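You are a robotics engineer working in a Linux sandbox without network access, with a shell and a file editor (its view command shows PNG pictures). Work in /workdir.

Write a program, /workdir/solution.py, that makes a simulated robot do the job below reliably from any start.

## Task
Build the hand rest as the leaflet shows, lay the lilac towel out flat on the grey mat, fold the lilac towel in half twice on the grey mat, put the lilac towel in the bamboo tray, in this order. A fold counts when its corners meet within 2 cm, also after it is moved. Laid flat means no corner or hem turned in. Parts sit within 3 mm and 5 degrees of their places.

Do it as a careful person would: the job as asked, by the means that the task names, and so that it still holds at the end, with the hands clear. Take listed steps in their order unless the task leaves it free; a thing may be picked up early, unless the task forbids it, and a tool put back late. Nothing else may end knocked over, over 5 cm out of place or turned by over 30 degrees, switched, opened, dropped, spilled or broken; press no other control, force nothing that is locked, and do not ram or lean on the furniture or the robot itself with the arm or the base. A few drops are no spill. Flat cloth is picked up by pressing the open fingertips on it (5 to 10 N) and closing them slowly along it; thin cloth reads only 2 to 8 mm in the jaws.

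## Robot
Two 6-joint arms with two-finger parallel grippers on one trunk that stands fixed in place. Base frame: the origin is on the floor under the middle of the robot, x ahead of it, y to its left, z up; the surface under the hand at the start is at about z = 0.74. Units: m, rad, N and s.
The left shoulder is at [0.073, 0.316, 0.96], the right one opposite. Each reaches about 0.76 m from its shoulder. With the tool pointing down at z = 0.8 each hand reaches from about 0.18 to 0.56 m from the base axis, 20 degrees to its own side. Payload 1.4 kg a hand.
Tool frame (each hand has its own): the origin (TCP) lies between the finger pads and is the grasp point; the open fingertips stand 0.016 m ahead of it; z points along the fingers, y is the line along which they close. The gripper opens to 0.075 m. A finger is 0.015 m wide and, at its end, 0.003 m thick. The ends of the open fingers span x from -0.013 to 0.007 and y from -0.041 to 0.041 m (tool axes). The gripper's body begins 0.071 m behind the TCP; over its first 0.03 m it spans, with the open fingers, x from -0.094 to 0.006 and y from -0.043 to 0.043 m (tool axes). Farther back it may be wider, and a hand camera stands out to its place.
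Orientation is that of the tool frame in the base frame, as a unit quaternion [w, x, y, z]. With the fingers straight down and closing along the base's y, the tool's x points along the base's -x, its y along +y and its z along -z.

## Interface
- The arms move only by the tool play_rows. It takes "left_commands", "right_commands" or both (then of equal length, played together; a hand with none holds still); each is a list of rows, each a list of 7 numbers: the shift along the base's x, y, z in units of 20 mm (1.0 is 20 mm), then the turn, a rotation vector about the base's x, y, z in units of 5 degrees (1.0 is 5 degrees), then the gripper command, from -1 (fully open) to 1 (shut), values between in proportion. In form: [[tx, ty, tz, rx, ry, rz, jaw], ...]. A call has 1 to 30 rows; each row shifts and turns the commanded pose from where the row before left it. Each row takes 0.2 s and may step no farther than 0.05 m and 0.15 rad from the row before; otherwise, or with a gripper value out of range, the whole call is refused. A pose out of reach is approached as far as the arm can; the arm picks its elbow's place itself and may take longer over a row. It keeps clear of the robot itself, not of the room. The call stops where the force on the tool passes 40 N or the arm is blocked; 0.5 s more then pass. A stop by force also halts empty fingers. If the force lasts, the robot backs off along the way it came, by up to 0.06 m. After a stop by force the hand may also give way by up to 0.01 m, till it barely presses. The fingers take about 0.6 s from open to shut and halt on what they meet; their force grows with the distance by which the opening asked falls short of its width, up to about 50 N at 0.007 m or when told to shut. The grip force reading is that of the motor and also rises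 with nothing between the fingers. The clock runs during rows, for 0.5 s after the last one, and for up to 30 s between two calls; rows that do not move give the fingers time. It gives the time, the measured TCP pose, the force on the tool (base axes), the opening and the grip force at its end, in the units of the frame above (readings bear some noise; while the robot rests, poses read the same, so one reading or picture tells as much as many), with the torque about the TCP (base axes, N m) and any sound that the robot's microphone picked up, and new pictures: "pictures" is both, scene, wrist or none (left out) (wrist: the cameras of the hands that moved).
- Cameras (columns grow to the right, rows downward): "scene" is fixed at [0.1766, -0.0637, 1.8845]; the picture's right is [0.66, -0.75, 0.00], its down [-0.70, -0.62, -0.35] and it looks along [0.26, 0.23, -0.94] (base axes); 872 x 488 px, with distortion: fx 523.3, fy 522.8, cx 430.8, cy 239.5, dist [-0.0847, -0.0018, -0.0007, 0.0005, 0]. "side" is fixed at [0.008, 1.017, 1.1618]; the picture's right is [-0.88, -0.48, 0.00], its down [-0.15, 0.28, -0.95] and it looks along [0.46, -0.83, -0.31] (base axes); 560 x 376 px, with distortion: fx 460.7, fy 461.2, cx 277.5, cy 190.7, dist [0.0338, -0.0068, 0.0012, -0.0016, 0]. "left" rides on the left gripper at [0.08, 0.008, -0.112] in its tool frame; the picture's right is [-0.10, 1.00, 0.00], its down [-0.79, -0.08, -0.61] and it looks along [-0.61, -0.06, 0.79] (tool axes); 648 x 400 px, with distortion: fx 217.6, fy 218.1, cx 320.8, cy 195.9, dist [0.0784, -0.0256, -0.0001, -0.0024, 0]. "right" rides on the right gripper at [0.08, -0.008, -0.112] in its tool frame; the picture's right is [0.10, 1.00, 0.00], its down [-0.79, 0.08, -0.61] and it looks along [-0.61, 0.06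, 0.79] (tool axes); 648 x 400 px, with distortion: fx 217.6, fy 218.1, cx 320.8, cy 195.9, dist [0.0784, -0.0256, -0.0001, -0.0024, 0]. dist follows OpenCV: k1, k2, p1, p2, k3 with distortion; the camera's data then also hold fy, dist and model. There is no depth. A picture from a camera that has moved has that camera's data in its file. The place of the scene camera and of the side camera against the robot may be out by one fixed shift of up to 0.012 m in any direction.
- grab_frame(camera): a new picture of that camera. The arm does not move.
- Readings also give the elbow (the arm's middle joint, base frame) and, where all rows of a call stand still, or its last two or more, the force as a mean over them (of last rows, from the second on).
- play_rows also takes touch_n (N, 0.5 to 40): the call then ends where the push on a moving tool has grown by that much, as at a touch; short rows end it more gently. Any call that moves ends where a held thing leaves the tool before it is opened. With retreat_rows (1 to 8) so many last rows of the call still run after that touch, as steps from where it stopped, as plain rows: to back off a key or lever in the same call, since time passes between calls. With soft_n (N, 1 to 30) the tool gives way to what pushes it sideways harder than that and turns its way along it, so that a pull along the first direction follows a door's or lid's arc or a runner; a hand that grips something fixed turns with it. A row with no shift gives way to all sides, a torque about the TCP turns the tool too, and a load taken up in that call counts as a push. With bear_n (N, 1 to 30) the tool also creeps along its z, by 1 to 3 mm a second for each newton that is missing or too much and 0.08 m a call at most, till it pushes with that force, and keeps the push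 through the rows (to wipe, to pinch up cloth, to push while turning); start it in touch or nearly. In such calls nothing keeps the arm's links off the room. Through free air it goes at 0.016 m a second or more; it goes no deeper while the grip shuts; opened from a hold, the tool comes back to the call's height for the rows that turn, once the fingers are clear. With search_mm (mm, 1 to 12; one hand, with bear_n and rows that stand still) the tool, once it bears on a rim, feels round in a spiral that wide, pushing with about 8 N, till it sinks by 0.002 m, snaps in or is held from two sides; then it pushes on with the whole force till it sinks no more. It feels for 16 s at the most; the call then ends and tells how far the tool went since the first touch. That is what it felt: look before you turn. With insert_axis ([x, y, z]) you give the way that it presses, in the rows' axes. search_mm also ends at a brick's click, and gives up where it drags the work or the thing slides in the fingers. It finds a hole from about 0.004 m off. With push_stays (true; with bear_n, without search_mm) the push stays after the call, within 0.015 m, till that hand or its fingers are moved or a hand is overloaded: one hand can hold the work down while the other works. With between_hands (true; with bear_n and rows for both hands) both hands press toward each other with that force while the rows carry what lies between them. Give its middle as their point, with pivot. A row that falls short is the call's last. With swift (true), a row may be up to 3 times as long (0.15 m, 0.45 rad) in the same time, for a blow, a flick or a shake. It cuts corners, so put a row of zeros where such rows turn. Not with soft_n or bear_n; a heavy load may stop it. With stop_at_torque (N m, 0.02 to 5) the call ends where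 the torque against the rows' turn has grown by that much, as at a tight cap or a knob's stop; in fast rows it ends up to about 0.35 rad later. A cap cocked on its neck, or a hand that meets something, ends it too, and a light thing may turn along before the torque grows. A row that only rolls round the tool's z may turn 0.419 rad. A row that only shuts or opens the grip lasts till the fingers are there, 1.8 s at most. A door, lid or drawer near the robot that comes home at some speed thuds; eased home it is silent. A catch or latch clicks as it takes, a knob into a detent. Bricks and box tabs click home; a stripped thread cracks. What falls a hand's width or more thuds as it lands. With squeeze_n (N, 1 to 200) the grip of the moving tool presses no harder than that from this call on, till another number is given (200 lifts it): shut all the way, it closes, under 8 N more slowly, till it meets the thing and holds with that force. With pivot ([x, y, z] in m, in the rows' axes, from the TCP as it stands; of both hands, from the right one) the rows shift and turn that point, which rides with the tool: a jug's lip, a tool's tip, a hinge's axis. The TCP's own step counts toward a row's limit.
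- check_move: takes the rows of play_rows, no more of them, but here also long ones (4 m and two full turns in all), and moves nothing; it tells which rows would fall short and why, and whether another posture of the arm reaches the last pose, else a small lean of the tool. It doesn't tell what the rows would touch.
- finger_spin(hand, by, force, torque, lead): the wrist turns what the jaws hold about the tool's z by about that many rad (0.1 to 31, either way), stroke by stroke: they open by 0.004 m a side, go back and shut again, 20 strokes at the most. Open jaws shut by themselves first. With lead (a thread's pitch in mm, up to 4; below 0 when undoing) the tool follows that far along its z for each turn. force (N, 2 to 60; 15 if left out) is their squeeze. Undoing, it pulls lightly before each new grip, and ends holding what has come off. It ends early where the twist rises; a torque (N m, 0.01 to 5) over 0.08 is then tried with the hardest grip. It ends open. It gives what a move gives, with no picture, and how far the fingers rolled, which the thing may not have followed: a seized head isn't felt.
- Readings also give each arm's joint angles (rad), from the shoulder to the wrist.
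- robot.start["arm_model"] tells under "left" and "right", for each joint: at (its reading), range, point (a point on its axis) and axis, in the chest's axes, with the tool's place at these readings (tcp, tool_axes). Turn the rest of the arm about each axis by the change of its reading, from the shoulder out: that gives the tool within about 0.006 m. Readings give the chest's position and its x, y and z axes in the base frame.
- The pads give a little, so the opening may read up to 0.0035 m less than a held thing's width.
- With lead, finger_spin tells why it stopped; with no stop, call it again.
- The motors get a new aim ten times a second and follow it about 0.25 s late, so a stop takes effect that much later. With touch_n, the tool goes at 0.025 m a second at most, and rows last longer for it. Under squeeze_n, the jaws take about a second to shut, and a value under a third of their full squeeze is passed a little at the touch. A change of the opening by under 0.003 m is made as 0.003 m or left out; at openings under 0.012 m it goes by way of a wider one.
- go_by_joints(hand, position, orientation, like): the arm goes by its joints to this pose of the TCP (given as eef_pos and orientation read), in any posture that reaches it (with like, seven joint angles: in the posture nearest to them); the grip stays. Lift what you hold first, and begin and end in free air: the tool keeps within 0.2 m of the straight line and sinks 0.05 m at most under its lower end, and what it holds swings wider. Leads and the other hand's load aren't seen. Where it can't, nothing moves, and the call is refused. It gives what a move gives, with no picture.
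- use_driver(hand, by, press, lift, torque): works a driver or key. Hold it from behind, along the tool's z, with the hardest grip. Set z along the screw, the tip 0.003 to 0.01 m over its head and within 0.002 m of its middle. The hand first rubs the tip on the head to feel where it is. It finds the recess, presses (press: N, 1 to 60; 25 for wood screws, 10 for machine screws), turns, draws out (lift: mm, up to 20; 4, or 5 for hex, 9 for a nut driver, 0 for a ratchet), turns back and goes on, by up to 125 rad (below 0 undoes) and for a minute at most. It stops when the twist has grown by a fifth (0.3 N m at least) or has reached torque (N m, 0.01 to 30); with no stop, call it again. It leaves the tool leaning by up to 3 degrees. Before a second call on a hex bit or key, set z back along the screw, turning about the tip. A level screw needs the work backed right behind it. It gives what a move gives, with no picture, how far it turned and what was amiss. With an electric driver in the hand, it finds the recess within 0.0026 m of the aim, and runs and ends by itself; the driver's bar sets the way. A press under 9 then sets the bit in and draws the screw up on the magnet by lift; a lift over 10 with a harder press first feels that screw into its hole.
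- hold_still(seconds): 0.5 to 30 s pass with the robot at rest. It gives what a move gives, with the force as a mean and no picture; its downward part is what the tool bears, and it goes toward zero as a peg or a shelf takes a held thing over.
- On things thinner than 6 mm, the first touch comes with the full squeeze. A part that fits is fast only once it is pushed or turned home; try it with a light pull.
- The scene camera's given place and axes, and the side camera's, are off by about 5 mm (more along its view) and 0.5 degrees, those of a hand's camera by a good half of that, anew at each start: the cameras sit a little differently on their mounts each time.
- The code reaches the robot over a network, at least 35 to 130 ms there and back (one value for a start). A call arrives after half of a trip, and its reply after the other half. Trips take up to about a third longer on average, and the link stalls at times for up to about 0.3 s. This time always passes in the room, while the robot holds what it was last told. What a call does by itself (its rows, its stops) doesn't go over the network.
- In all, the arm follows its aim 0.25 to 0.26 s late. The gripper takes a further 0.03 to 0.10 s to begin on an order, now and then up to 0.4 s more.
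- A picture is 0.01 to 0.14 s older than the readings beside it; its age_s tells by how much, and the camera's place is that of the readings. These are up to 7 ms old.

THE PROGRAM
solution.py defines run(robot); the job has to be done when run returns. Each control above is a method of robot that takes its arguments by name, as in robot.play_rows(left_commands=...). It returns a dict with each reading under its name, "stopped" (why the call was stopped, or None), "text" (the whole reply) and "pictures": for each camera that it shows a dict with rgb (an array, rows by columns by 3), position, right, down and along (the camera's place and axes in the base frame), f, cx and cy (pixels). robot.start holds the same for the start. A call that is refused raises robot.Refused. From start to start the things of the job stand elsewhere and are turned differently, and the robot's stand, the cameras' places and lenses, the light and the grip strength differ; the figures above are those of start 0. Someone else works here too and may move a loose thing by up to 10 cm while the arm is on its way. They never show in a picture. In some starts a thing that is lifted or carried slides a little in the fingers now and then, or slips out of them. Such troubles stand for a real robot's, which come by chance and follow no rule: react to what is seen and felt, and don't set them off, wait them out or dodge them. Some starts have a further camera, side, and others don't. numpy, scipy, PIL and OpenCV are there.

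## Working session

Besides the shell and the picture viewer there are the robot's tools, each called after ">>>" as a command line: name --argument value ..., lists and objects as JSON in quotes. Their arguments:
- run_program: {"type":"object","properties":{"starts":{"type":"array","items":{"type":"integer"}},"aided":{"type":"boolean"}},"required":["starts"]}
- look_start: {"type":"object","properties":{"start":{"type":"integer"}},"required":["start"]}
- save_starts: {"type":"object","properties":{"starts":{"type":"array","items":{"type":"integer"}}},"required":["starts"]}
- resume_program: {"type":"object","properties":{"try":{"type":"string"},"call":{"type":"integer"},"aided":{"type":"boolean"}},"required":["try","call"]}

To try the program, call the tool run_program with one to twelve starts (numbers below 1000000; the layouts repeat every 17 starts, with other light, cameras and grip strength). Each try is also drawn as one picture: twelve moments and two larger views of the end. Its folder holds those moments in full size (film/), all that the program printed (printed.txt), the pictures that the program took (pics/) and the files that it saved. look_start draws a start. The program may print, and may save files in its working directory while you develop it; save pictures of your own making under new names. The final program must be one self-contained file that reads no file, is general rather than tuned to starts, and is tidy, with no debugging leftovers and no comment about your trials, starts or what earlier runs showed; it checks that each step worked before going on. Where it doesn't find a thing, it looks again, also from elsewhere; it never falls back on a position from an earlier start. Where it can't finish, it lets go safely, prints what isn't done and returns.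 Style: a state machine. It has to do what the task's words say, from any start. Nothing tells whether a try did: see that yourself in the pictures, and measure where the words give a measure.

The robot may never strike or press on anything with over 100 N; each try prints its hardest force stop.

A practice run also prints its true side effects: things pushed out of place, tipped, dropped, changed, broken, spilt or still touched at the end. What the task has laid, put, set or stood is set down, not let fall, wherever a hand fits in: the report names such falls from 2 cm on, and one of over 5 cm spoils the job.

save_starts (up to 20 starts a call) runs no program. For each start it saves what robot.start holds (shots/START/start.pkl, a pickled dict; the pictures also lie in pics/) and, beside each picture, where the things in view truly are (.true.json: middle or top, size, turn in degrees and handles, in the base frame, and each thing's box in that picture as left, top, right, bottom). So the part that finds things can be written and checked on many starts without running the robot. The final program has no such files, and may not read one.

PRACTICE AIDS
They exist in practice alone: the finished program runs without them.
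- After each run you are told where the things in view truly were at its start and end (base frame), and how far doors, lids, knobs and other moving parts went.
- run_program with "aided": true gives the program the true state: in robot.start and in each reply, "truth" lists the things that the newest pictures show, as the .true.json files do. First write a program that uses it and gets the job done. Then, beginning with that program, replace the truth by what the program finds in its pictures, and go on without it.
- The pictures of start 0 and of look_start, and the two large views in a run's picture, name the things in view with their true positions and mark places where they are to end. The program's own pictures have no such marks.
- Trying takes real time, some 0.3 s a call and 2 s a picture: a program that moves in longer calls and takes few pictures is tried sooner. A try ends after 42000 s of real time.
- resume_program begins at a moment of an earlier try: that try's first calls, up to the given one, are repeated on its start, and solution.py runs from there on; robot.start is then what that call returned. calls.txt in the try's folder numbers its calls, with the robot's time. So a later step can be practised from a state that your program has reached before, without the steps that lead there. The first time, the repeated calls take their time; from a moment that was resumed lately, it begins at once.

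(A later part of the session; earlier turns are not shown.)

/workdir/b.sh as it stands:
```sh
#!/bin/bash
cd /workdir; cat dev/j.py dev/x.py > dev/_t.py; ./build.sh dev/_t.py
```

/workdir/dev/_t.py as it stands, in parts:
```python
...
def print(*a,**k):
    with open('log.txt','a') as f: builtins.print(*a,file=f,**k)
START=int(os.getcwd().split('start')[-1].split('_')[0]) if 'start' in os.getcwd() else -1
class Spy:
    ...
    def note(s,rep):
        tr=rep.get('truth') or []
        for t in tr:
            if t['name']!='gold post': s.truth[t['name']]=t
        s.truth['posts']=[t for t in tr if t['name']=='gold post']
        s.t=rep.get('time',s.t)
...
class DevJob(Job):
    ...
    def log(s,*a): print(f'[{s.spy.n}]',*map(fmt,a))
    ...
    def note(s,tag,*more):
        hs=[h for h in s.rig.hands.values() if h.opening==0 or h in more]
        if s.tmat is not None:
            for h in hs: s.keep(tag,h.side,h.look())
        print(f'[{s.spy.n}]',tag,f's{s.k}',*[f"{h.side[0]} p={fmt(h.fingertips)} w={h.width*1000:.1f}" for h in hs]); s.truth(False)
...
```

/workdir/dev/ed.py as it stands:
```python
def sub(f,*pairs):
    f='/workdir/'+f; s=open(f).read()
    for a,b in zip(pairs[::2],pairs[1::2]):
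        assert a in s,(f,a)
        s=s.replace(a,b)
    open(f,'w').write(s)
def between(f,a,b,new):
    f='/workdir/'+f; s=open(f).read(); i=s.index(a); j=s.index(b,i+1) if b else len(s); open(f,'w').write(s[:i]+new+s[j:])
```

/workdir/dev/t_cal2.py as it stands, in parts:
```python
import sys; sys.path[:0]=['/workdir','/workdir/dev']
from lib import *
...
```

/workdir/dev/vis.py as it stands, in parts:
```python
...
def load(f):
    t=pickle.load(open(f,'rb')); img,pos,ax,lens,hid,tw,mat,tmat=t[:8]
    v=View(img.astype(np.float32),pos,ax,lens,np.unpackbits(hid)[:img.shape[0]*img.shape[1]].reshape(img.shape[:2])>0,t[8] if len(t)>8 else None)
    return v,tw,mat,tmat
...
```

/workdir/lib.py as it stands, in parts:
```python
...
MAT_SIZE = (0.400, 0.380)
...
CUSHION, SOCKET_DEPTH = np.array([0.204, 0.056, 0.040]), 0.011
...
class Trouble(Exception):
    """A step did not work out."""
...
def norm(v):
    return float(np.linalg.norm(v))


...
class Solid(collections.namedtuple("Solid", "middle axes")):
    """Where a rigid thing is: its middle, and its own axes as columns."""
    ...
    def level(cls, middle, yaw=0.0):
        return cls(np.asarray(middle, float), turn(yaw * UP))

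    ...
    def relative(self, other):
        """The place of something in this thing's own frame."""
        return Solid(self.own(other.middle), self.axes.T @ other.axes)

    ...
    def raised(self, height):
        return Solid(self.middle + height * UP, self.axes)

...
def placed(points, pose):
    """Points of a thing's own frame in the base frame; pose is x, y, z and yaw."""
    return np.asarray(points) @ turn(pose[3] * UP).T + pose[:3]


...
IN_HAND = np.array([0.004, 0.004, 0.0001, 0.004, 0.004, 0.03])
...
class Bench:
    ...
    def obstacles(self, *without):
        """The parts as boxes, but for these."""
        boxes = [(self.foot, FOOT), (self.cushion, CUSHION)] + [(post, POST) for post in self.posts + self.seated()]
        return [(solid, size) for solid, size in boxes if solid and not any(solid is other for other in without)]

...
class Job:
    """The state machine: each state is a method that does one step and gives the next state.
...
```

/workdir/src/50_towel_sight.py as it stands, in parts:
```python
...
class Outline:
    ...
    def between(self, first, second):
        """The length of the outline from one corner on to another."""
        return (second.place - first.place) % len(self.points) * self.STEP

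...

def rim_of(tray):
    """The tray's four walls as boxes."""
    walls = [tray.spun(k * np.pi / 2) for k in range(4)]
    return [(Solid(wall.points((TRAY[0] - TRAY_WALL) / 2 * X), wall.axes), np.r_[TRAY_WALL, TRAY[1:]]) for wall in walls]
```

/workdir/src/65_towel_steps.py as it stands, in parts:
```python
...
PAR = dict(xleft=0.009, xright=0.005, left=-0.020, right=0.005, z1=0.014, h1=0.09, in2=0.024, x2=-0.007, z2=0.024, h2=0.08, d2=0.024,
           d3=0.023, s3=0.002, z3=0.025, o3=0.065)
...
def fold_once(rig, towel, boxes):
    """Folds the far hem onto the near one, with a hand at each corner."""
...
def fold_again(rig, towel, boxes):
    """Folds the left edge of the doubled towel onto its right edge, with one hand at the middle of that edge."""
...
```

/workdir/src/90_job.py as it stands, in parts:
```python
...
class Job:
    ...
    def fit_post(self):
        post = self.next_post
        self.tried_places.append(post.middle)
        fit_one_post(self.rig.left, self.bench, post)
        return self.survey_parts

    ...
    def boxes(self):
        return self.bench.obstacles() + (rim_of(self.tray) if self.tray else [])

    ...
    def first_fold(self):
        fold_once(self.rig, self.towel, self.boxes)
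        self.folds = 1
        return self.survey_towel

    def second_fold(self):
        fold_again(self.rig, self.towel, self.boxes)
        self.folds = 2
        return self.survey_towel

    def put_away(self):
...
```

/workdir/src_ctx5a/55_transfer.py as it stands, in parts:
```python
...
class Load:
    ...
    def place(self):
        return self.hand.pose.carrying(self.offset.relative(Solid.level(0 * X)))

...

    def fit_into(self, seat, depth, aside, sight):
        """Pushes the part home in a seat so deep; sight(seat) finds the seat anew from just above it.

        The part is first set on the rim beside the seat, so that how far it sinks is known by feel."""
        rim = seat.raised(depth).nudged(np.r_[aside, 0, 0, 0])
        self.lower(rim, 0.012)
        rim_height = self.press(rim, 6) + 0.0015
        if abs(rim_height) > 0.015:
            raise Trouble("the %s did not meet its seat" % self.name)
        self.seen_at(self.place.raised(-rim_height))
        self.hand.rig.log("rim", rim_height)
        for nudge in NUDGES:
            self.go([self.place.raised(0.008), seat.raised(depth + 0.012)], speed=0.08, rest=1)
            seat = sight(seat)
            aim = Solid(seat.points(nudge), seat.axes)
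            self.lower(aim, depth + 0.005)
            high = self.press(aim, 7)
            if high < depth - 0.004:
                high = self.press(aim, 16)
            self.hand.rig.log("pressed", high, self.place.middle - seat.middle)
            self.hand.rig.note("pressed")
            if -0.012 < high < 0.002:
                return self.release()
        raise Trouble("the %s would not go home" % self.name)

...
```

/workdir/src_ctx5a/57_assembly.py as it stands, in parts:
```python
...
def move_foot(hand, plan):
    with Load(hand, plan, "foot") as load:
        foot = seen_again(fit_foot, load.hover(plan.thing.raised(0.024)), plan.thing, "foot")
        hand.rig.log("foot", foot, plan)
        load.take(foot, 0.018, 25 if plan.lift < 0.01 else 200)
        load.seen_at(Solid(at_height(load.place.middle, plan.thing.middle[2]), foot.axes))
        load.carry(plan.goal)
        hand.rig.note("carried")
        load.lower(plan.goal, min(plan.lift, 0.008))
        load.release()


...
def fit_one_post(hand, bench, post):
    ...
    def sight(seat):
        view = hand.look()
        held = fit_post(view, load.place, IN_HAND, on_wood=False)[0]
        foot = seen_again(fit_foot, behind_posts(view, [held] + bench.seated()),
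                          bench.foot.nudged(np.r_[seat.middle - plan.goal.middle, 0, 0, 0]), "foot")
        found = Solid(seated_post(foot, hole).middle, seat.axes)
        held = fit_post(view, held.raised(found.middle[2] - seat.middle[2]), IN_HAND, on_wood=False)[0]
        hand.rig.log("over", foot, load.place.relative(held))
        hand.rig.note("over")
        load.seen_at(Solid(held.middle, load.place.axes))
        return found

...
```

```bash
cd /workdir && cat > dev/s_cu.py <<'EOF'
import sys,glob,re,numpy as np
for d in sum((sorted(glob.glob(f'/workdir/runs/{a}_start*')) for a in sys.argv[1:]),[]):
    try: L=open(d+'/log.txt').read().split('\n')
    except Exception: continue
    on=False; out=[]; n=0
    for i,l in enumerate(L):
        if l.startswith('== '):
            on=l.split()[1]=='fit_cushion' and not out
        if not on: continue
        m=re.match(r'\[\d+\] over <.*\| \S+ \S+ (\S+)> (\S+)',l)
        if m and n<2:
            t=L[i+2]; g=re.search(r'foot\((\d+) (\d+) \d+\)y(-?\d+).*cushion\((\d+) (\d+) \d+\)y(-?\d+)',t)
            if not g: continue
            fx,fy,fa,cx,cy,ca=map(int,g.groups()); a=np.radians(fa); e=np.array([cx-fx,cy-fy])
            out.append(f"fit yaw {m.group(1)} share {m.group(2)} true along {e@[np.cos(a),np.sin(a)]:.0f} across {e@[-np.sin(a),np.cos(a)]:.0f} yaw {(ca-fa+90)%180-90}"); n+=1
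        if re.match(r'\[\d+\] pressed -?[\d.e-]+ \(',l) and out: out[-1]+=' P%.0f'%(1000*float(l.split()[2]))
    if out: print(d.split('/')[-1],' | '.join(out)[:200])
EOF
python3 dev/s_cu.py 047 035 036 034 033 032 031 030 | head -70; python3 dev/t_w.py 2 500 0 runs/047_start15/s021_cushion_left.pkl runs/047_start15/s024_over_left.pkl 2>&1 | tail -2; cat dev/t_w.py | head -12
```

```text
047_start1 fit yaw 0.6 share 0.561 true along -3 across -1 yaw 0 P-3
047_start11 fit yaw -0.2 share 0.648 true along -3 across -1 yaw 0 P-3
047_start12 fit yaw 0.4 share 0.55 true along 2 across -2 yaw 0 P-3
047_start14 fit yaw 0.1 share 0.605 true along -3 across 2 yaw 0 P-2
047_start15 fit yaw 3.1 share 0.267 true along 6 across 0 yaw 0 P10 | fit yaw 0.0 share 0.25 true along 9 across 2 yaw -3 P10 P10 P10 P9 P9 P10 P10 P10 P9 P10 P10 P8 P10 P10
047_start2 fit yaw 0.6 share 0.706 true along 2 across 1 yaw 0 P-3
047_start3 fit yaw 0.7 share 0.605 true along 2 across -0 yaw 0 P-3
047_start4 fit yaw 0.2 share 0.432 true along 5 across 2 yaw -1 P-3
047_start5 fit yaw 0.8 share 0.619 true along 1 across 0 yaw 0 P-3
047_start6 fit yaw 2.9 share 0.373 true along -2 across 0 yaw 0 P9 | fit yaw -0.2 share 0.373 true along -1 across -0 yaw -3 P9 P-3
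047_start8 fit yaw 0.2 share 0.622 true along 0 across 0 yaw 0 P-3
047_start9 fit yaw 0.5 share 0.6 true along -2 across -1 yaw 0 P-3
035_start1 fit yaw 0.6 share 0.625 true along -1 across -2 yaw 0 P-3
035_start10 fit yaw 3.2 share 0.225 true along 0 across 1 yaw 0 P-2
035_start13 fit yaw 2.5 share 0.229 true along 1 across 4 yaw -1 P-3
035_start15 fit yaw 0.4 share 0.6 true along 5 across 1 yaw 0 P7 | fit yaw 2.7 share 0.262 true along 9 across -1 yaw 0 P10 P8 P10 P9 P8 P9 P10 P7 P10 P9 P9 P8 P9 P9
035_start16 fit yaw 1.2 share 0.704 true along -2 across 3 yaw 1 P-3
035_start2 fit yaw 0.8 share 0.712 true along 2 across 1 yaw -1 P-3
035_start3 fit yaw 0.4 share 0.595 true along 1 across 1 yaw 0 P-3
035_start4 fit yaw 0.3 share 0.432 true along 3 across 3 yaw 0 P-3
035_start6 fit yaw 2.7 share 0.367 true along -2 across 1 yaw 0 P-1
035_start7 fit yaw 0.3 share 0.538 true along -1 across -1 yaw 0 P-3
035_start9 fit yaw 0.4 share 0.591 true along -4 across -1 yaw 0 P-3
034_start7 fit yaw 0.4 share 0.553 true along -1 across 1 yaw -1 P-3
      ~^^~~~~~~~
ZeroDivisionError: float division by zero
from vis import *
# t_w.py cols size half files : wrist views zoomed on the true corners
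ims=[]
for f in sys.argv[4:]:
    v,tw,mat,tmat=load(f); c=placed(np.array(tw['own_corners'])-tmat[:3],mat)
    ims.append(overlay(v,[c],v.pixels(c.mean(0))+[0,15],float(sys.argv[3]),int(sys.argv[2]),f.split('/')[-2][:3]+' '+os.path.basename(f)[:12]))
sheet(ims,int(sys.argv[1]))
```

```bash
cd /workdir && awk '/survey_towel call 917/{c=1} c' runs/047_start15/log.txt | grep -v "tray\|rectangle" | head -48 | cut -c1-170; ls runs | grep "_start0$" | tail -3; grep -v "^     T" runs/035_start0/log.txt | sed -n 1,75p | cut -c1-150
```

```text
== survey_towel call 917 t=1012.7 real=1706
   s174 area 0.97
     T open 0.96 (636 -16 745) (399 -163 743) (267 94 712) (504 245 756) gaps 
== spread_towel call 920 t=1021.0 real=1714
[920] pair 0.527 (269 92 745) (400 -160 745)
[922] look left (275 101 745) (6 9 0) 0.805
[923] look right (397 -163 745) (-3 -3 0) 0.907
[926] touch (282 101 729) (398 -155 745)
[932] pinched s176 l p=(295 94 721) w=0.0 r p=(404 -141 756) w=2.7
     T open 0.95 (636 -16 745) (405 -140 754) (292 89 684) (493 243 755) gaps 
[935] trouble s177 r p=(404 -141 756) w=2.7
     T open 0.95 (636 -16 745) (405 -140 754) (296 90 684) (493 243 755) gaps 
spread towel: the way is out of the left hand's reach
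== recover call 935 t=1043.0 real=1789
== survey_towel call 938 t=1053.5 real=1814
   s178 area 0.97
     T open 0.97 (636 -16 745) (398 -161 743) (277 88 688) (493 243 755) gaps 
== spread_towel call 939 t=1053.5 real=1815
[939] pair 0.272 (495 246 745) (637 -17 745)
[941] look left (498 244 745) (3 -2 0) 0.829
[942] look right (642 -17 745) (5 0 0) 0.873
[945] touch (496 237 744) (634 -20 749)
[951] pinched s180 l p=(493 222 750) w=2.5 r p=(627 -7 753) w=0.0
     T open 0.96 (621 -7 744) (398 -161 743) (277 88 688) (491 227 763) gaps 
[957] trouble s181 l p=(493 222 750) w=2.5
     T open 0.95 (605 9 744) (398 -161 743) (277 88 688) (491 227 763) gaps 
spread towel: a corner of the towel is not where it was
== recover call 957 t=1078.3 real=1910
== survey_towel call 959 t=1087.1 real=1921
   s182 area 0.97
     T open 0.95 (605 9 744) (398 -161 743) (277 88 688) (494 240 755) gaps 
== spread_towel call 960 t=1087.1 real=1922
[960] pair 0
[960] drag 0.127 left (497 243 745) (562 311 741)
[962] look left (498 242 745) (1 -1 0) 0.736
[964] touch (495 234 744)
[969] pinched s183 l p=(491 220 750) w=2.5
     T open 0.95 (605 9 744) (398 -161 743) (277 88 688) (490 225 765) gaps 
[972] off (-0 -1 -0)
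[973] dragged s184 l p=(562 310 747) w=2.4
     T open 0.47 (534 183 744) (433 -51 745) (450 153 744) (559 310 762) gaps 
== survey_towel call 975 t=1114.0 real=1999
   s185 area 0.48
     T open 0.47 (534 183 744) (433 -51 745) (450 153 744) (565 320 752) gaps 
== spread_towel call 977 t=1118.9 real=2004
[977] pair 0.00842 (608 194 745) (433 -48 745)
[977] drag 0.22 right (389 16 745) (304 141 741)
[979] look right (386 17 745) (-3 1 0) 0.357
027_start0
035_start0
036_start0
== find_the_mat call 0 t=0.0 real=0
== calibrate_arms call 2 t=5.0 real=5
[23] cal left 10 0.95 0.941
[44] cal right 10 0.942 0.998
== survey_parts call 44 t=70.2 real=68
   s1 ([False, False, False], [1, 1, 1])
== place_foot call 45 t=70.2 real=72
[47] share foot 0.981 (-1 -0 2)
[47] foot <497.0 341.9 750.7 | -0.1 0.2 21.0> plan(from <497.6 342.2 749.0 | 0.0 -0.0 20.9> to <373.1 605.4 749.0 | 0.0 0.0 20.9> lift 0.06 cost 0.10 
[51] took s2 l p=(494 342 746) w=69.6
   !stop 52 stopped in row 3 (left hand): the held thing left the tool; the commanded pose is now the measured one
[54] trouble s2
place foot: the foot is not in the hand
== recover call 54 t=86.6 real=86
== survey_parts call 55 t=90.5 real=88
   s3 ([False, False, False], [1, 1, 1])
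== place_foot call 56 t=90.5 real=92
[58] share foot 0.977 (-1 0 2)
[58] foot <501.5 343.2 751.3 | -0.1 0.1 20.8> plan(from <502.2 343.0 749.0 | 0.0 -0.0 20.7> to <373.1 605.4 749.0 | 0.0 0.0 20.7> lift 0.06 cost 0.10 
[62] took s4 l p=(499 344 747) w=69.6
   !stop 64 stopped in row 5 (left hand): the held thing left the tool; the commanded pose is now the measured one
[66] trouble s4
place foot: the foot is not in the hand
== recover call 66 t=106.7 real=105
== survey_parts call 67 t=110.0 real=107
   s5 ([False, False, False], [1, 1, 1])
== place_foot call 68 t=110.0 real=110
[70] share foot 0.97 (2 1 0)
[70] foot <486.7 378.0 749.2 | 0.1 0.2 20.8> plan(from <484.8 376.5 749.0 | 0.0 -0.0 20.7> to <373.1 605.4 749.0 | 0.0 0.0 20.7> lift 0.06 cost 0.10 w
[78] took s6 l p=(485 377 743) w=70.0
[81] carried s7 l p=(371 606 807) w=70.0
== survey_parts call 85 t=135.4 real=135
   s8 ([False, False, False], [1, 1, 1])
== fit_post call 87 t=138.4 real=140
[89] post <285.8 473.0 772.7 | -0.0 0.0 -0.0> plan(from <283.1 467.4 772.5 | 0.0 0.0 36.9> to <437.6 627.4 780.0 | 0.0 0.0 40.9> lift 0.035 cost 0.30 
[93] took s9 l p=(287 475 778) w=20.6
[101] rim -0.0146
[103] share foot 0.943 (0 3 2)
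[103] over <372.5 605.6 750.9 | 0.1 0.0 20.7> <-7.6 0.5 1.8 | 0.0 0.0 0.0>
[104] over s10 l p=(437 630 791) w=20.6
[110] pressed -0.00958 (1 1 -10)
[111] pressed s11 l p=(446 639 761) w=20.6
   !stop 112 stopped in row 2 (left hand): the force on the tool passed its limit at 40 N (the readings are from after the stop); the commanded pose i
== survey_parts call 113 t=171.8 real=178
   s12 ([False, False, True], [1, 1])
== fit_post call 115 t=174.9 real=183
[117] post <274.5 423.6 772.6 | -0.0 0.0 0.0> plan(from <271.1 422.4 772.5 | 0.0 0.0 30.1> to <372.5 602.7 780.0 | 0.0 0.0 44.1> lift 0.035 cost 0.00 
[122] took s13 l p=(272 422 778) w=21.0
[128] rim 0.00191
[130] share foot 1 (-0 3 2)
[130] over <372.4 605.9 750.6 | 0.1 0.1 20.8> <0.8 -0.9 1.6 | 0.0 0.1 0.0>
[131] over s14 l p=(373 600 807) w=21.0
[138] pressed -0.0033 (-0 -0 -3)
[139] pressed s15 l p=(369 604 784) w=21.0
== survey_parts call 141 t=208.4 real=222
   s16 ([False, True, True], [1])
== fit_post call 143 t=210.9 real=226
[145] post <303.6 332.2 772.6 | -0.0 0.0 -0.0> plan(from <301.1 329.4 772.5 | 0.0 0.0 6.9> to <306.9 577.9 780.0 | 0.0 0.0 48.4> lift 0.035 cost 0.00 
[152] took s17 l p=(301 331 779) w=21.0
[160] rim 0.00331
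[162] share foot 1 (0 2 2)
[162] over <372.6 604.9 751.0 | 0.1 -0.2 20.7> <1.6 -1.7 1.8 | 0.0 0.0 0.0>
[163] over s18 l p=(307 575 809) w=20.6
[170] pressed -0.00271 (-0 0 -3)
[171] pressed s19 l p=(303 578 787) w=20.6
== survey_parts call 173 t=249.5 real=265
[175] trouble s20
survey parts: not all parts of the hand rest show
== recover call 175 t=251.9 real=268
== survey_parts call 175 t=251.9 real=268
[176] trouble s21
survey parts: not all parts of the hand rest show
== recover call 176 t=251.9 real=271
== survey_parts call 176 t=251.9 real=271
[177] trouble s22
```

```bash
cd /workdir && awk '/== fit_post call 87/{c=1} /== fit_post call 115/{c=0} c' runs/035_start0/log.txt | cut -c1-220; grep "^     T" runs/035_start0/log.txt | tail -1; ls runs/035_start0/*.png | sed -n 8,24p; sed -n '/^class Bench/,$p' src/45_parts_sight.py; sed -n '/^def fit_post/,/^class Bench/p' src/45_parts_sight.py; sed -n 1,25p src/45_parts_sight.py
```

```text
== fit_post call 87 t=138.4 real=140
[89] post <285.8 473.0 772.7 | -0.0 0.0 -0.0> plan(from <283.1 467.4 772.5 | 0.0 0.0 36.9> to <437.6 627.4 780.0 | 0.0 0.0 40.9> lift 0.035 cost 0.30 w 0.021)
[93] took s9 l p=(287 475 778) w=20.6
     T st foot(372 602 749)y-160t0 cushion(494 481 760)y-3t0 (272 422 772)t0 (301 331 772)t0 (284 471 773)t0
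[101] rim -0.0146
[103] share foot 0.943 (0 3 2)
[103] over <372.5 605.6 750.9 | 0.1 0.0 20.7> <-7.6 0.5 1.8 | 0.0 0.0 0.0>
[104] over s10 l p=(437 630 791) w=20.6
     T st foot(372 602 749)y-159t0 cushion(494 481 760)y-3t0 (272 422 772)t0 (301 331 772)t0 (412 601 783)t83
[110] pressed -0.00958 (1 1 -10)
[111] pressed s11 l p=(446 639 761) w=20.6
     T st foot(372 602 749)y-159t0 cushion(494 481 760)y-3t0 (272 422 772)t0 (301 331 772)t0 (423 613 775)t122
   !stop 112 stopped in row 2 (left hand): the force on the tool passed its limit at 40 N (the readings are from after the stop); the commanded pose is now the mea
== survey_parts call 113 t=171.8 real=178
   s12 ([False, False, True], [1, 1])
     T st foot(372 602 749)y-159t0 cushion(494 481 760)y-3t0 (272 422 772)t0 (301 331 772)t0 (422 613 769)t90
     T st foot(372 602 749)y-159t0 cushion(494 481 760)y-3t0 (372 603 780)t0 (307 578 780)t0 (422 612 769)t90
runs/035_start0/s007_carried_left.png
runs/035_start0/s008_survey_parts_scene.png
runs/035_start0/s009_took_left.png
runs/035_start0/s010_over_left.png
runs/035_start0/s011_pressed_left.png
runs/035_start0/s012_survey_parts_scene.png
runs/035_start0/s013_took_left.png
runs/035_start0/s014_over_left.png
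runs/035_start0/s015_pressed_left.png
runs/035_start0/s016_survey_parts_scene.png
runs/035_start0/s017_took_left.png
runs/035_start0/s018_over_left.png
runs/035_start0/s019_pressed_left.png
runs/035_start0/s020_survey_parts_scene.png
runs/035_start0/s021_survey_parts_scene.png
runs/035_start0/s022_survey_parts_scene.png
runs/035_start0/s023_survey_parts_scene.png
class Bench:
    """The table and the hand rest's parts as the scene camera shows them.

    Once the foot has all of its posts, the cushion may be up on them and hide them: the rest is then topped."""

    def __init__(self, view, mat, before=None):
        self.view, self.mat, self.colours = view, mat, colours(view)
        self.chart = Chart(mat[:2] + [-0.3, -0.25], mat[:2] + [0.245, 0.75], 0.003)
        self.find_table()
        seat = seated_cushion(before.foot).middle if before and all(before.filled) else None
        self.cushion = None if seat is None else self.find_cushion(seat[2])
        self.topped = self.cushion is not None and norm(self.cushion.middle - seat) < 0.025
        if self.topped:
            self.foot, self.filled, self.posts = before.foot, before.filled, []
        else:
            self.cushion, self.foot = self.find_cushion(TABLE_Z + CUSHION[2] / 2), self.find_foot()
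            self.filled = [self.foot is not None and self.is_filled(hole) for hole in HOLES]
            self.posts = self.find_posts()

    def drawn(self, colour, z):
        return self.chart.drawn(self.view, z, self.colours[colour])[0]

    def find_table(self):
        local = (self.chart.points - self.mat[:2]) @ turn(self.mat[3] * UP)[:2, :2]
        self.off_mat = np.linalg.norm(np.maximum(np.abs(local) - np.array(MAT_SIZE) / 2, 0), axis=2)
        self.bare = (self.drawn("wood", TABLE_Z) > 0.5) | (self.off_mat < 0.008)
        self.bare = grown(grown(self.bare, 1), -1) & self.chart.drawn(self.view, TABLE_Z)[1]
        self.table = grown(self.chart.under(self.chart.points[largest(grown(self.bare, -4))]), 4)

    def find_cushion(self, z):
        pink = self.drawn("pink", z + (CUSHION[2] - PAD[2]) / 2)
        score, middle, yaw = self.chart.best_rectangle(pink, PAD, 0.02, np.arange(0, np.pi, 0.06))
        if score < 0.45:
            return None
        return fit_cushion(self.view, Solid.level(at_height(middle, z), yaw), ON_TABLE, (4, 2))[0]

    def find_foot(self):
        z = TABLE_Z + FOOT[2]
        white = self.drawn("white", z)
        solid = np.maximum(white, ndimage.binary_fill_holes(white > 0.5))
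        score, middle, yaw = self.chart.best_rectangle(solid, FOOT, 0.02, np.arange(0, np.pi, 0.06))
        if score < 0.55:
            return None
        return fit_foot(self.view, Solid.level(at_height(middle, TABLE_Z + FOOT[2] / 2), yaw), ON_TABLE, (4, 2))[0]

    def is_filled(self, hole):
        post = seated_post(self.foot, hole)
        shaft = self.view.pixels(post.points(np.linspace(-0.015, 0.03, 8)[:, None] * UP))
        floor = self.view.pixels(self.foot.points(hole))
        return bool(sample(self.colours["white"], shaft).mean() < 0.3
                    and sample(self.colours["gold"], shaft).mean() > 0.25
                    and sample(self.colours["black"], floor[None])[0] < 0.9)

    def find_posts(self):
        """The posts that are not in the foot."""
        gold, posts = self.colours["gold"].copy(), []
        for post in self.seated():
            gold *= ~grown(post_pixels(self.view, post), 2)
        if self.cushion:
            gold *= ~grown(box_pixels(self.view, self.cushion, CUSHION), 2)
        edge = cv2.convexHull(self.chart.points[self.table].astype(np.float32))[:, 0]
        gold *= silhouette(self.view, [at_height(point, TABLE_Z + z) for point in edge for z in (0.0, 0.03)])
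        for _ in range(len(HOLES) - sum(self.filled)):
            guesses = post_guesses(self.view, self.chart, gold)
            masks = [post_pixels(self.view, post) for post in guesses]
            scores = [gold[mask].sum() / (mask.sum() + gold[grown(mask, 6) & ~mask].sum()) for mask in masks]
            post = guesses[int(scores[1] > scores[0] + 0.05)]
            if max(scores) > 0.25:
                posts.append(self.resting(post))
                gold *= ~grown(post_pixels(self.view, post), 2)
        return posts

    def resting(self, post):
        """A post that seems to be inside the foot is on top of it, nearer to the camera."""
        if self.foot is None or np.any(np.abs(self.foot.own(post.middle)[:2]) > FOOT[:2] / 2 + 0.005):
            return post
        ray = self.view.position - post.middle
        return Solid(post.middle + ray * FOOT[2] / ray[2], post.axes)

    def seated(self):
        return [seated_post(self.foot, hole) for hole, filled in zip(HOLES, self.filled) if filled]

    def obstacles(self, *without):
        """The parts as boxes, but for these."""
        boxes = [(self.foot, FOOT), (self.cushion, CUSHION)] + [(post, POST) for post in self.posts + self.seated()]
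        return [(solid, size) for solid, size in boxes if solid and not any(solid is other for other in without)]

    def room(self, *gone):
        """How far each cell is from the table's edge and from everything on it but these boxes."""
        free = self.bare.copy()
        for solid, size in gone:
            free |= self.chart.drawn(self.view, TABLE_Z, grown(box_pixels(self.view, solid, size), 3))[0] > 0.5
        for solid, size in self.obstacles(*[solid for solid, _ in gone]):
            free &= ~self.chart.under(solid.points(BOX_CORNERS * size))
        return self.chart.cell * ndimage.distance_transform_edt(np.pad(self.table & free, 1))[1:-1, 1:-1]
def fit_post(view, guess, spread=ON_TABLE, reaches=(9, 4, 2), on_wood=True):
    signal = (blur(view.image, 0.8) / view.grey) @ np.float32([-0.3 if on_wood else -0.95, 0.0, 1.0])
    return fit_solid(lambda post: [(view, signal, *post_outline(view, post))], guess, spread, reaches, 0.025)


def fit_cushion(view, guess, spread, reaches):
    tint = tints(view, 0.9)
    signal = -tint[..., 0] - tint[..., 1]

    def outlines(cushion):
        pad = Solid(cushion.points((CUSHION[2] - PAD[2]) / 2 * UP), cushion.axes)
        return [(view, signal, *box_outline(view, pad, PAD, PAD_ROUNDING))]

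    return fit_solid(outlines, guess, spread, reaches, 0.03)


def silhouette(view, points):
    """The pixels that a convex thing with these outer points covers."""
    mask = np.zeros(view.hidden.shape, np.uint8)
    hull = cv2.convexHull(np.clip(16 * view.pixels(points), -3e4, 3e4).round().astype(np.int32))
    return cv2.fillConvexPoly(mask, hull, 1, cv2.LINE_8, 4) > 0


def post_pixels(view, post):
    ring = POST_RADIUS * arc(np.linspace(0, 2 * np.pi, 16, endpoint=False))
    return silhouette(view, post.points(np.vstack([ring + end * POST_LENGTH / 2 * UP for end in (-1, 1)])))


def box_pixels(view, solid, size):
    return silhouette(view, solid.points(BOX_CORNERS * size))


def seated_post(foot, hole):
    return Solid(foot.points(hole + (POST_LENGTH / 2 - HOLE_DEPTH) * UP), foot.axes)


def seated_cushion(foot):
    return Solid(foot.points((REST_HEIGHT - FOOT[2] / 2 - CUSHION[2] / 2) * UP), foot.axes)


def standing_post(place, level=TABLE_Z):
    return Solid.level(at_height(place, level + POST_LENGTH / 2))


def lying_post(place, yaw, level=TABLE_Z):
    return Solid(at_height(place, level + POST[0] / 2), turn(yaw * UP) @ turn(np.pi / 2 * Y))


def stands(post):
    return abs(post.axes[2, 2]) > 0.9


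def post_guesses(view, chart, gold, level=TABLE_Z):
    """The likeliest standing post and the likeliest lying post on this level, from the gold in the picture."""
    slices = [chart.drawn(view, level + z, gold)[0] for z in np.linspace(0.005, POST_LENGTH - 0.003, 7)]
    column = blur(np.mean(slices, 0), 0.006 / chart.cell)
    _, middle, yaw = chart.best_rectangle(chart.drawn(view, level + POST[0] / 2, gold)[0], POST[:0:-1], 0.009,
                                          np.arange(0, np.pi, np.pi / 18))
    return standing_post(chart.points.reshape(-1, 2)[column.argmax()], level), lying_post(middle, yaw, level)


def post_near(view, guess, others):
    """The post at about this place as a hand's camera sees it, standing or lying; None if there is none."""
    gold = colours(view)["gold"] * ~view.hidden
    for other in others:
        gold *= ~post_pixels(view, other)
    level = guess.middle[2] - POST[2 if stands(guess) else 0] / 2
    fits = [fit_post(view, post) for post in post_guesses(view, Chart.around(guess.middle, 0.06, 0.002), gold, level)]
    post, share = max(fits, key=lambda fit: fit[1] + gold[post_pixels(view, fit[0])].sum() / (gold.sum() + 1))
    inside = post_pixels(view, post) & ~view.hidden
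    return post if share > 0.5 and inside.any() and gold[inside].mean() > 0.5 else None


class Bench:
# ---------------------------------------------------------------------------------------------
# Seeing the parts of the hand rest
# ---------------------------------------------------------------------------------------------

def mat_colour(views, mat):
    """The colour that the grey mat has for one camera."""
    grid = placed(np.dstack(np.meshgrid(*[np.linspace(-0.16, 0.16, 21)] * 2, 0.0)).reshape(-1, 3), mat)
    pixels = [view.pixels(grid) for view in views]
    return np.median(np.vstack([sample(view.image, p[view.shows(p)]) for view, p in zip(views, pixels)]), 0)


def tints(view, sigma=1.0):
    """Log red over green, log blue over green and log brightness, all against the mat's colour."""
    logs = np.log(blur(view.image, sigma) / view.grey + 0.03)
    return np.dstack([logs[..., 0] - logs[..., 1], logs[..., 2] - logs[..., 1], logs.mean(2)])


def ramp(values, low, high):
    return np.clip((values - low) / (high - low), 0.0, 1.0).astype(np.float32)


def colours(view):
    """How white, black, gold, pink and wooden each pixel is, from 0 to 1."""
    red, blue, bright = np.moveaxis(tints(view, 0.8), 2, 0)
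    return {"white": ramp(blue - red, -0.42, -0.25) * ramp(bright, 0.1, 0.35) * ramp(red, 0.25, 0.15),
```

```bash
cd /workdir && python3 - <<'EOF'
import cv2,numpy as np
d='runs/035_start0/'
a=[cv2.imread(d+n) for n in ('s009_took_left.png','s010_over_left.png','s014_over_left.png')]
a=[cv2.resize(x[90:330,180:470],(435,360)) for x in a]
s=cv2.imread(d+'s012_survey_parts_scene.png'); s=cv2.resize(s[60:240,60:278],(435,360),interpolation=cv2.INTER_CUBIC)
cv2.imwrite('my/a.png',np.vstack([np.hstack(a[:2]),np.hstack([a[2],s])]))
EOF
grep -A14 "^--- 9[4-9] \|^--- 10[01] " runs/035_start0/texts.txt | grep -i "^---\|stopped\|left_width\|left_force\|sound\|left_eef" | cut -c1-150
```

```text
--- 94 play_rows {'left_commands': 2}
left_eef_pos: [0.2913, 0.4619, 0.8204]
left_force: [-0.1, -0.3, -2.5]
left_width: 0.0206
--- 95 play_rows {'left_commands': 8}
left_eef_pos: [0.4504, 0.5984, 0.8265]
left_force: [-2.1, -1.8, -0.1]
left_width: 0.0206
--- 96 play_rows {'left_commands': 2}
left_eef_pos: [0.4554, 0.6042, 0.8212]
left_force: [-0.3, -2.1, 1.5]
left_width: 0.0206
--- 97 play_rows {'left_commands': 2}
left_eef_pos: [0.4555, 0.6055, 0.8199]
left_force: [1.9, -0.5, 1.8]
left_width: 0.0206
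--- 98 play_rows {'left_commands': 2}
left_eef_pos: [0.4453, 0.6005, 0.8154]
left_force: [2.2, 1.0, 0.0]
left_width: 0.0206
--- 99 play_rows {'left_commands': 2}
left_eef_pos: [0.4472, 0.6016, 0.8172]
left_force: [-1.3, -1.6, -0.9]
left_width: 0.0206
--- 100 play_rows {'left_commands': 1, 'touch_n': 4}
left_eef_pos: [0.4511, 0.6025, 0.7999]
left_force: [-1.3, -0.1, 0.7]
left_width: 0.0206
--- 101 play_rows {'left_commands': 6, 'bear_n': 6, 'insert_axis': [0, 0, -1]}
left_eef_pos: [0.4518, 0.6027, 0.7907]
left_force: [-0.7, -0.6, 0.3]
left_width: 0.0206
```

View /workdir/my/a.png

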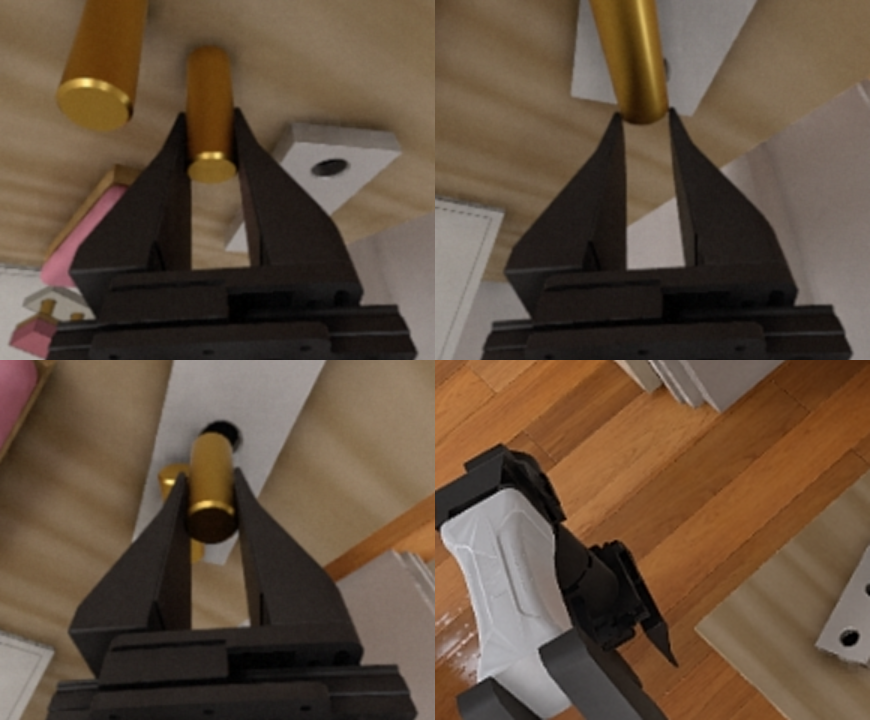

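```bash
cd /workdir && cat > /tmp/e2.py <<'EOF'
import sys; sys.path.insert(0,'/workdir/dev')
from ed import *
between('src/57_assembly.py','''        hand.rig.note("carried")

        def sight(seat):
            held, share = fit_cushion''',None,'''        hand.rig.note("carried")
        load.fit_into(seat, SOCKET_DEPTH, aside)
''')
sub('src/57_assembly.py',
'''        held = fit_post(view, held.raised(found.middle[2] - seat.middle[2]), IN_HAND, on_wood=False)[0]
        hand.rig.log("over", foot, load.place.relative(held))
        hand.rig.note("over")
''','''        held, share = fit_post(view, held.raised(found.middle[2] - seat.middle[2]), IN_HAND, on_wood=False)
        hand.rig.log("over", foot, load.place.relative(held), share)
        hand.rig.note("over")
        if norm((held.middle - load.place.middle)[:2]) > 0.007:
            raise Trouble("the post has turned in the fingers")
''')
sub('src/55_transfer.py','def fit_into(self, seat, depth, aside, sight):','def fit_into(self, seat, depth, aside, sight=lambda seat: seat):',
'if abs(rim_height) > 0.015:','if abs(rim_height) > 0.011:','if -0.012 < high < 0.002:','if -0.008 < high < 0.002:')
sub('src/50_towel_sight.py','def rim_of(tray):','''def drop_before(mat):
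    """The space before the mat, where the table ends, as a box."""
    return Solid.level(placed([-MAT_SIZE[0] / 2 - 0.112, 0.0, -0.05], mat), mat[3]), np.array([0.2, 2.0, 0.1])


def rim_of(tray):''')
sub('src/90_job.py','return self.bench.obstacles() + (rim_of(self.tray) if self.tray else [])','return self.bench.obstacles() + rim_of(self.tray) + [drop_before(self.mat)]',
'''        fold_once(self.rig, self.towel, self.boxes)
        self.folds = 1
''','''        self.folds = 1
        fold_once(self.rig, self.towel, self.boxes)
''','''        fold_again(self.rig, self.towel, self.boxes)
        self.folds = 2
''','''        self.folds = 2
        fold_again(self.rig, self.towel, self.boxes)
''')
EOF
python3 /tmp/e2.py; grep -h "\] rim" runs/047*/log.txt runs/035*/log.txt runs/036*/log.txt | awk '{printf "%.0f ", $3*1000}' | tr ' ' '\n' | sort -n | uniq -c | tr '\n' ';'; echo; grep -h "\] pressed -" runs/047*/log.txt runs/035*/log.txt | awk '{printf "%.0f\n", $3*1000}' | sort -n | uniq -c | tr '\n' ';'; echo; grep -h "\] over <.*> <" runs/047*/log.txt runs/035*/log.txt | sed 's/.*> <//' | awk '{printf "%.0f\n", sqrt($1*$1+$2*$2)}' | sort -n | uniq -c | tr '\n' ';'
```

```text
      1 -15;      1 -6;      2 -4;      4 -3;      2 -2;      8 -1;     10 -0;      4 0;     23 1;     25 2;      8 3;      3 4;      5 5;      2 6;      1 8;      1 11;
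      1 -10;     24 -4;     65 -3;      4 -2;      1 -1;
     12 0;     40 1;     19 2;      2 3;      1 8;grep: runs/036*/log.txt: No such file or directory
```

```bash
cd /workdir && python3 - <<'EOF'
import sys; sys.path.insert(0,'/workdir/dev')
from ed import *
sub('src/55_transfer.py','if abs(rim_height) > 0.011:','if not -0.009 < rim_height < 0.015:')
EOF
cat > dev/x.py <<'EOF'
DevJob.MOST_TRIES=dict(Job.MOST_TRIES,spread_towel=7,put_away=3,second_fold=3,first_fold=2,survey_parts=16)
if START%2: PAR.update(z3=0.005,o3=0.05)
EOF
./b.sh
```

```text
2365 solution.py
```

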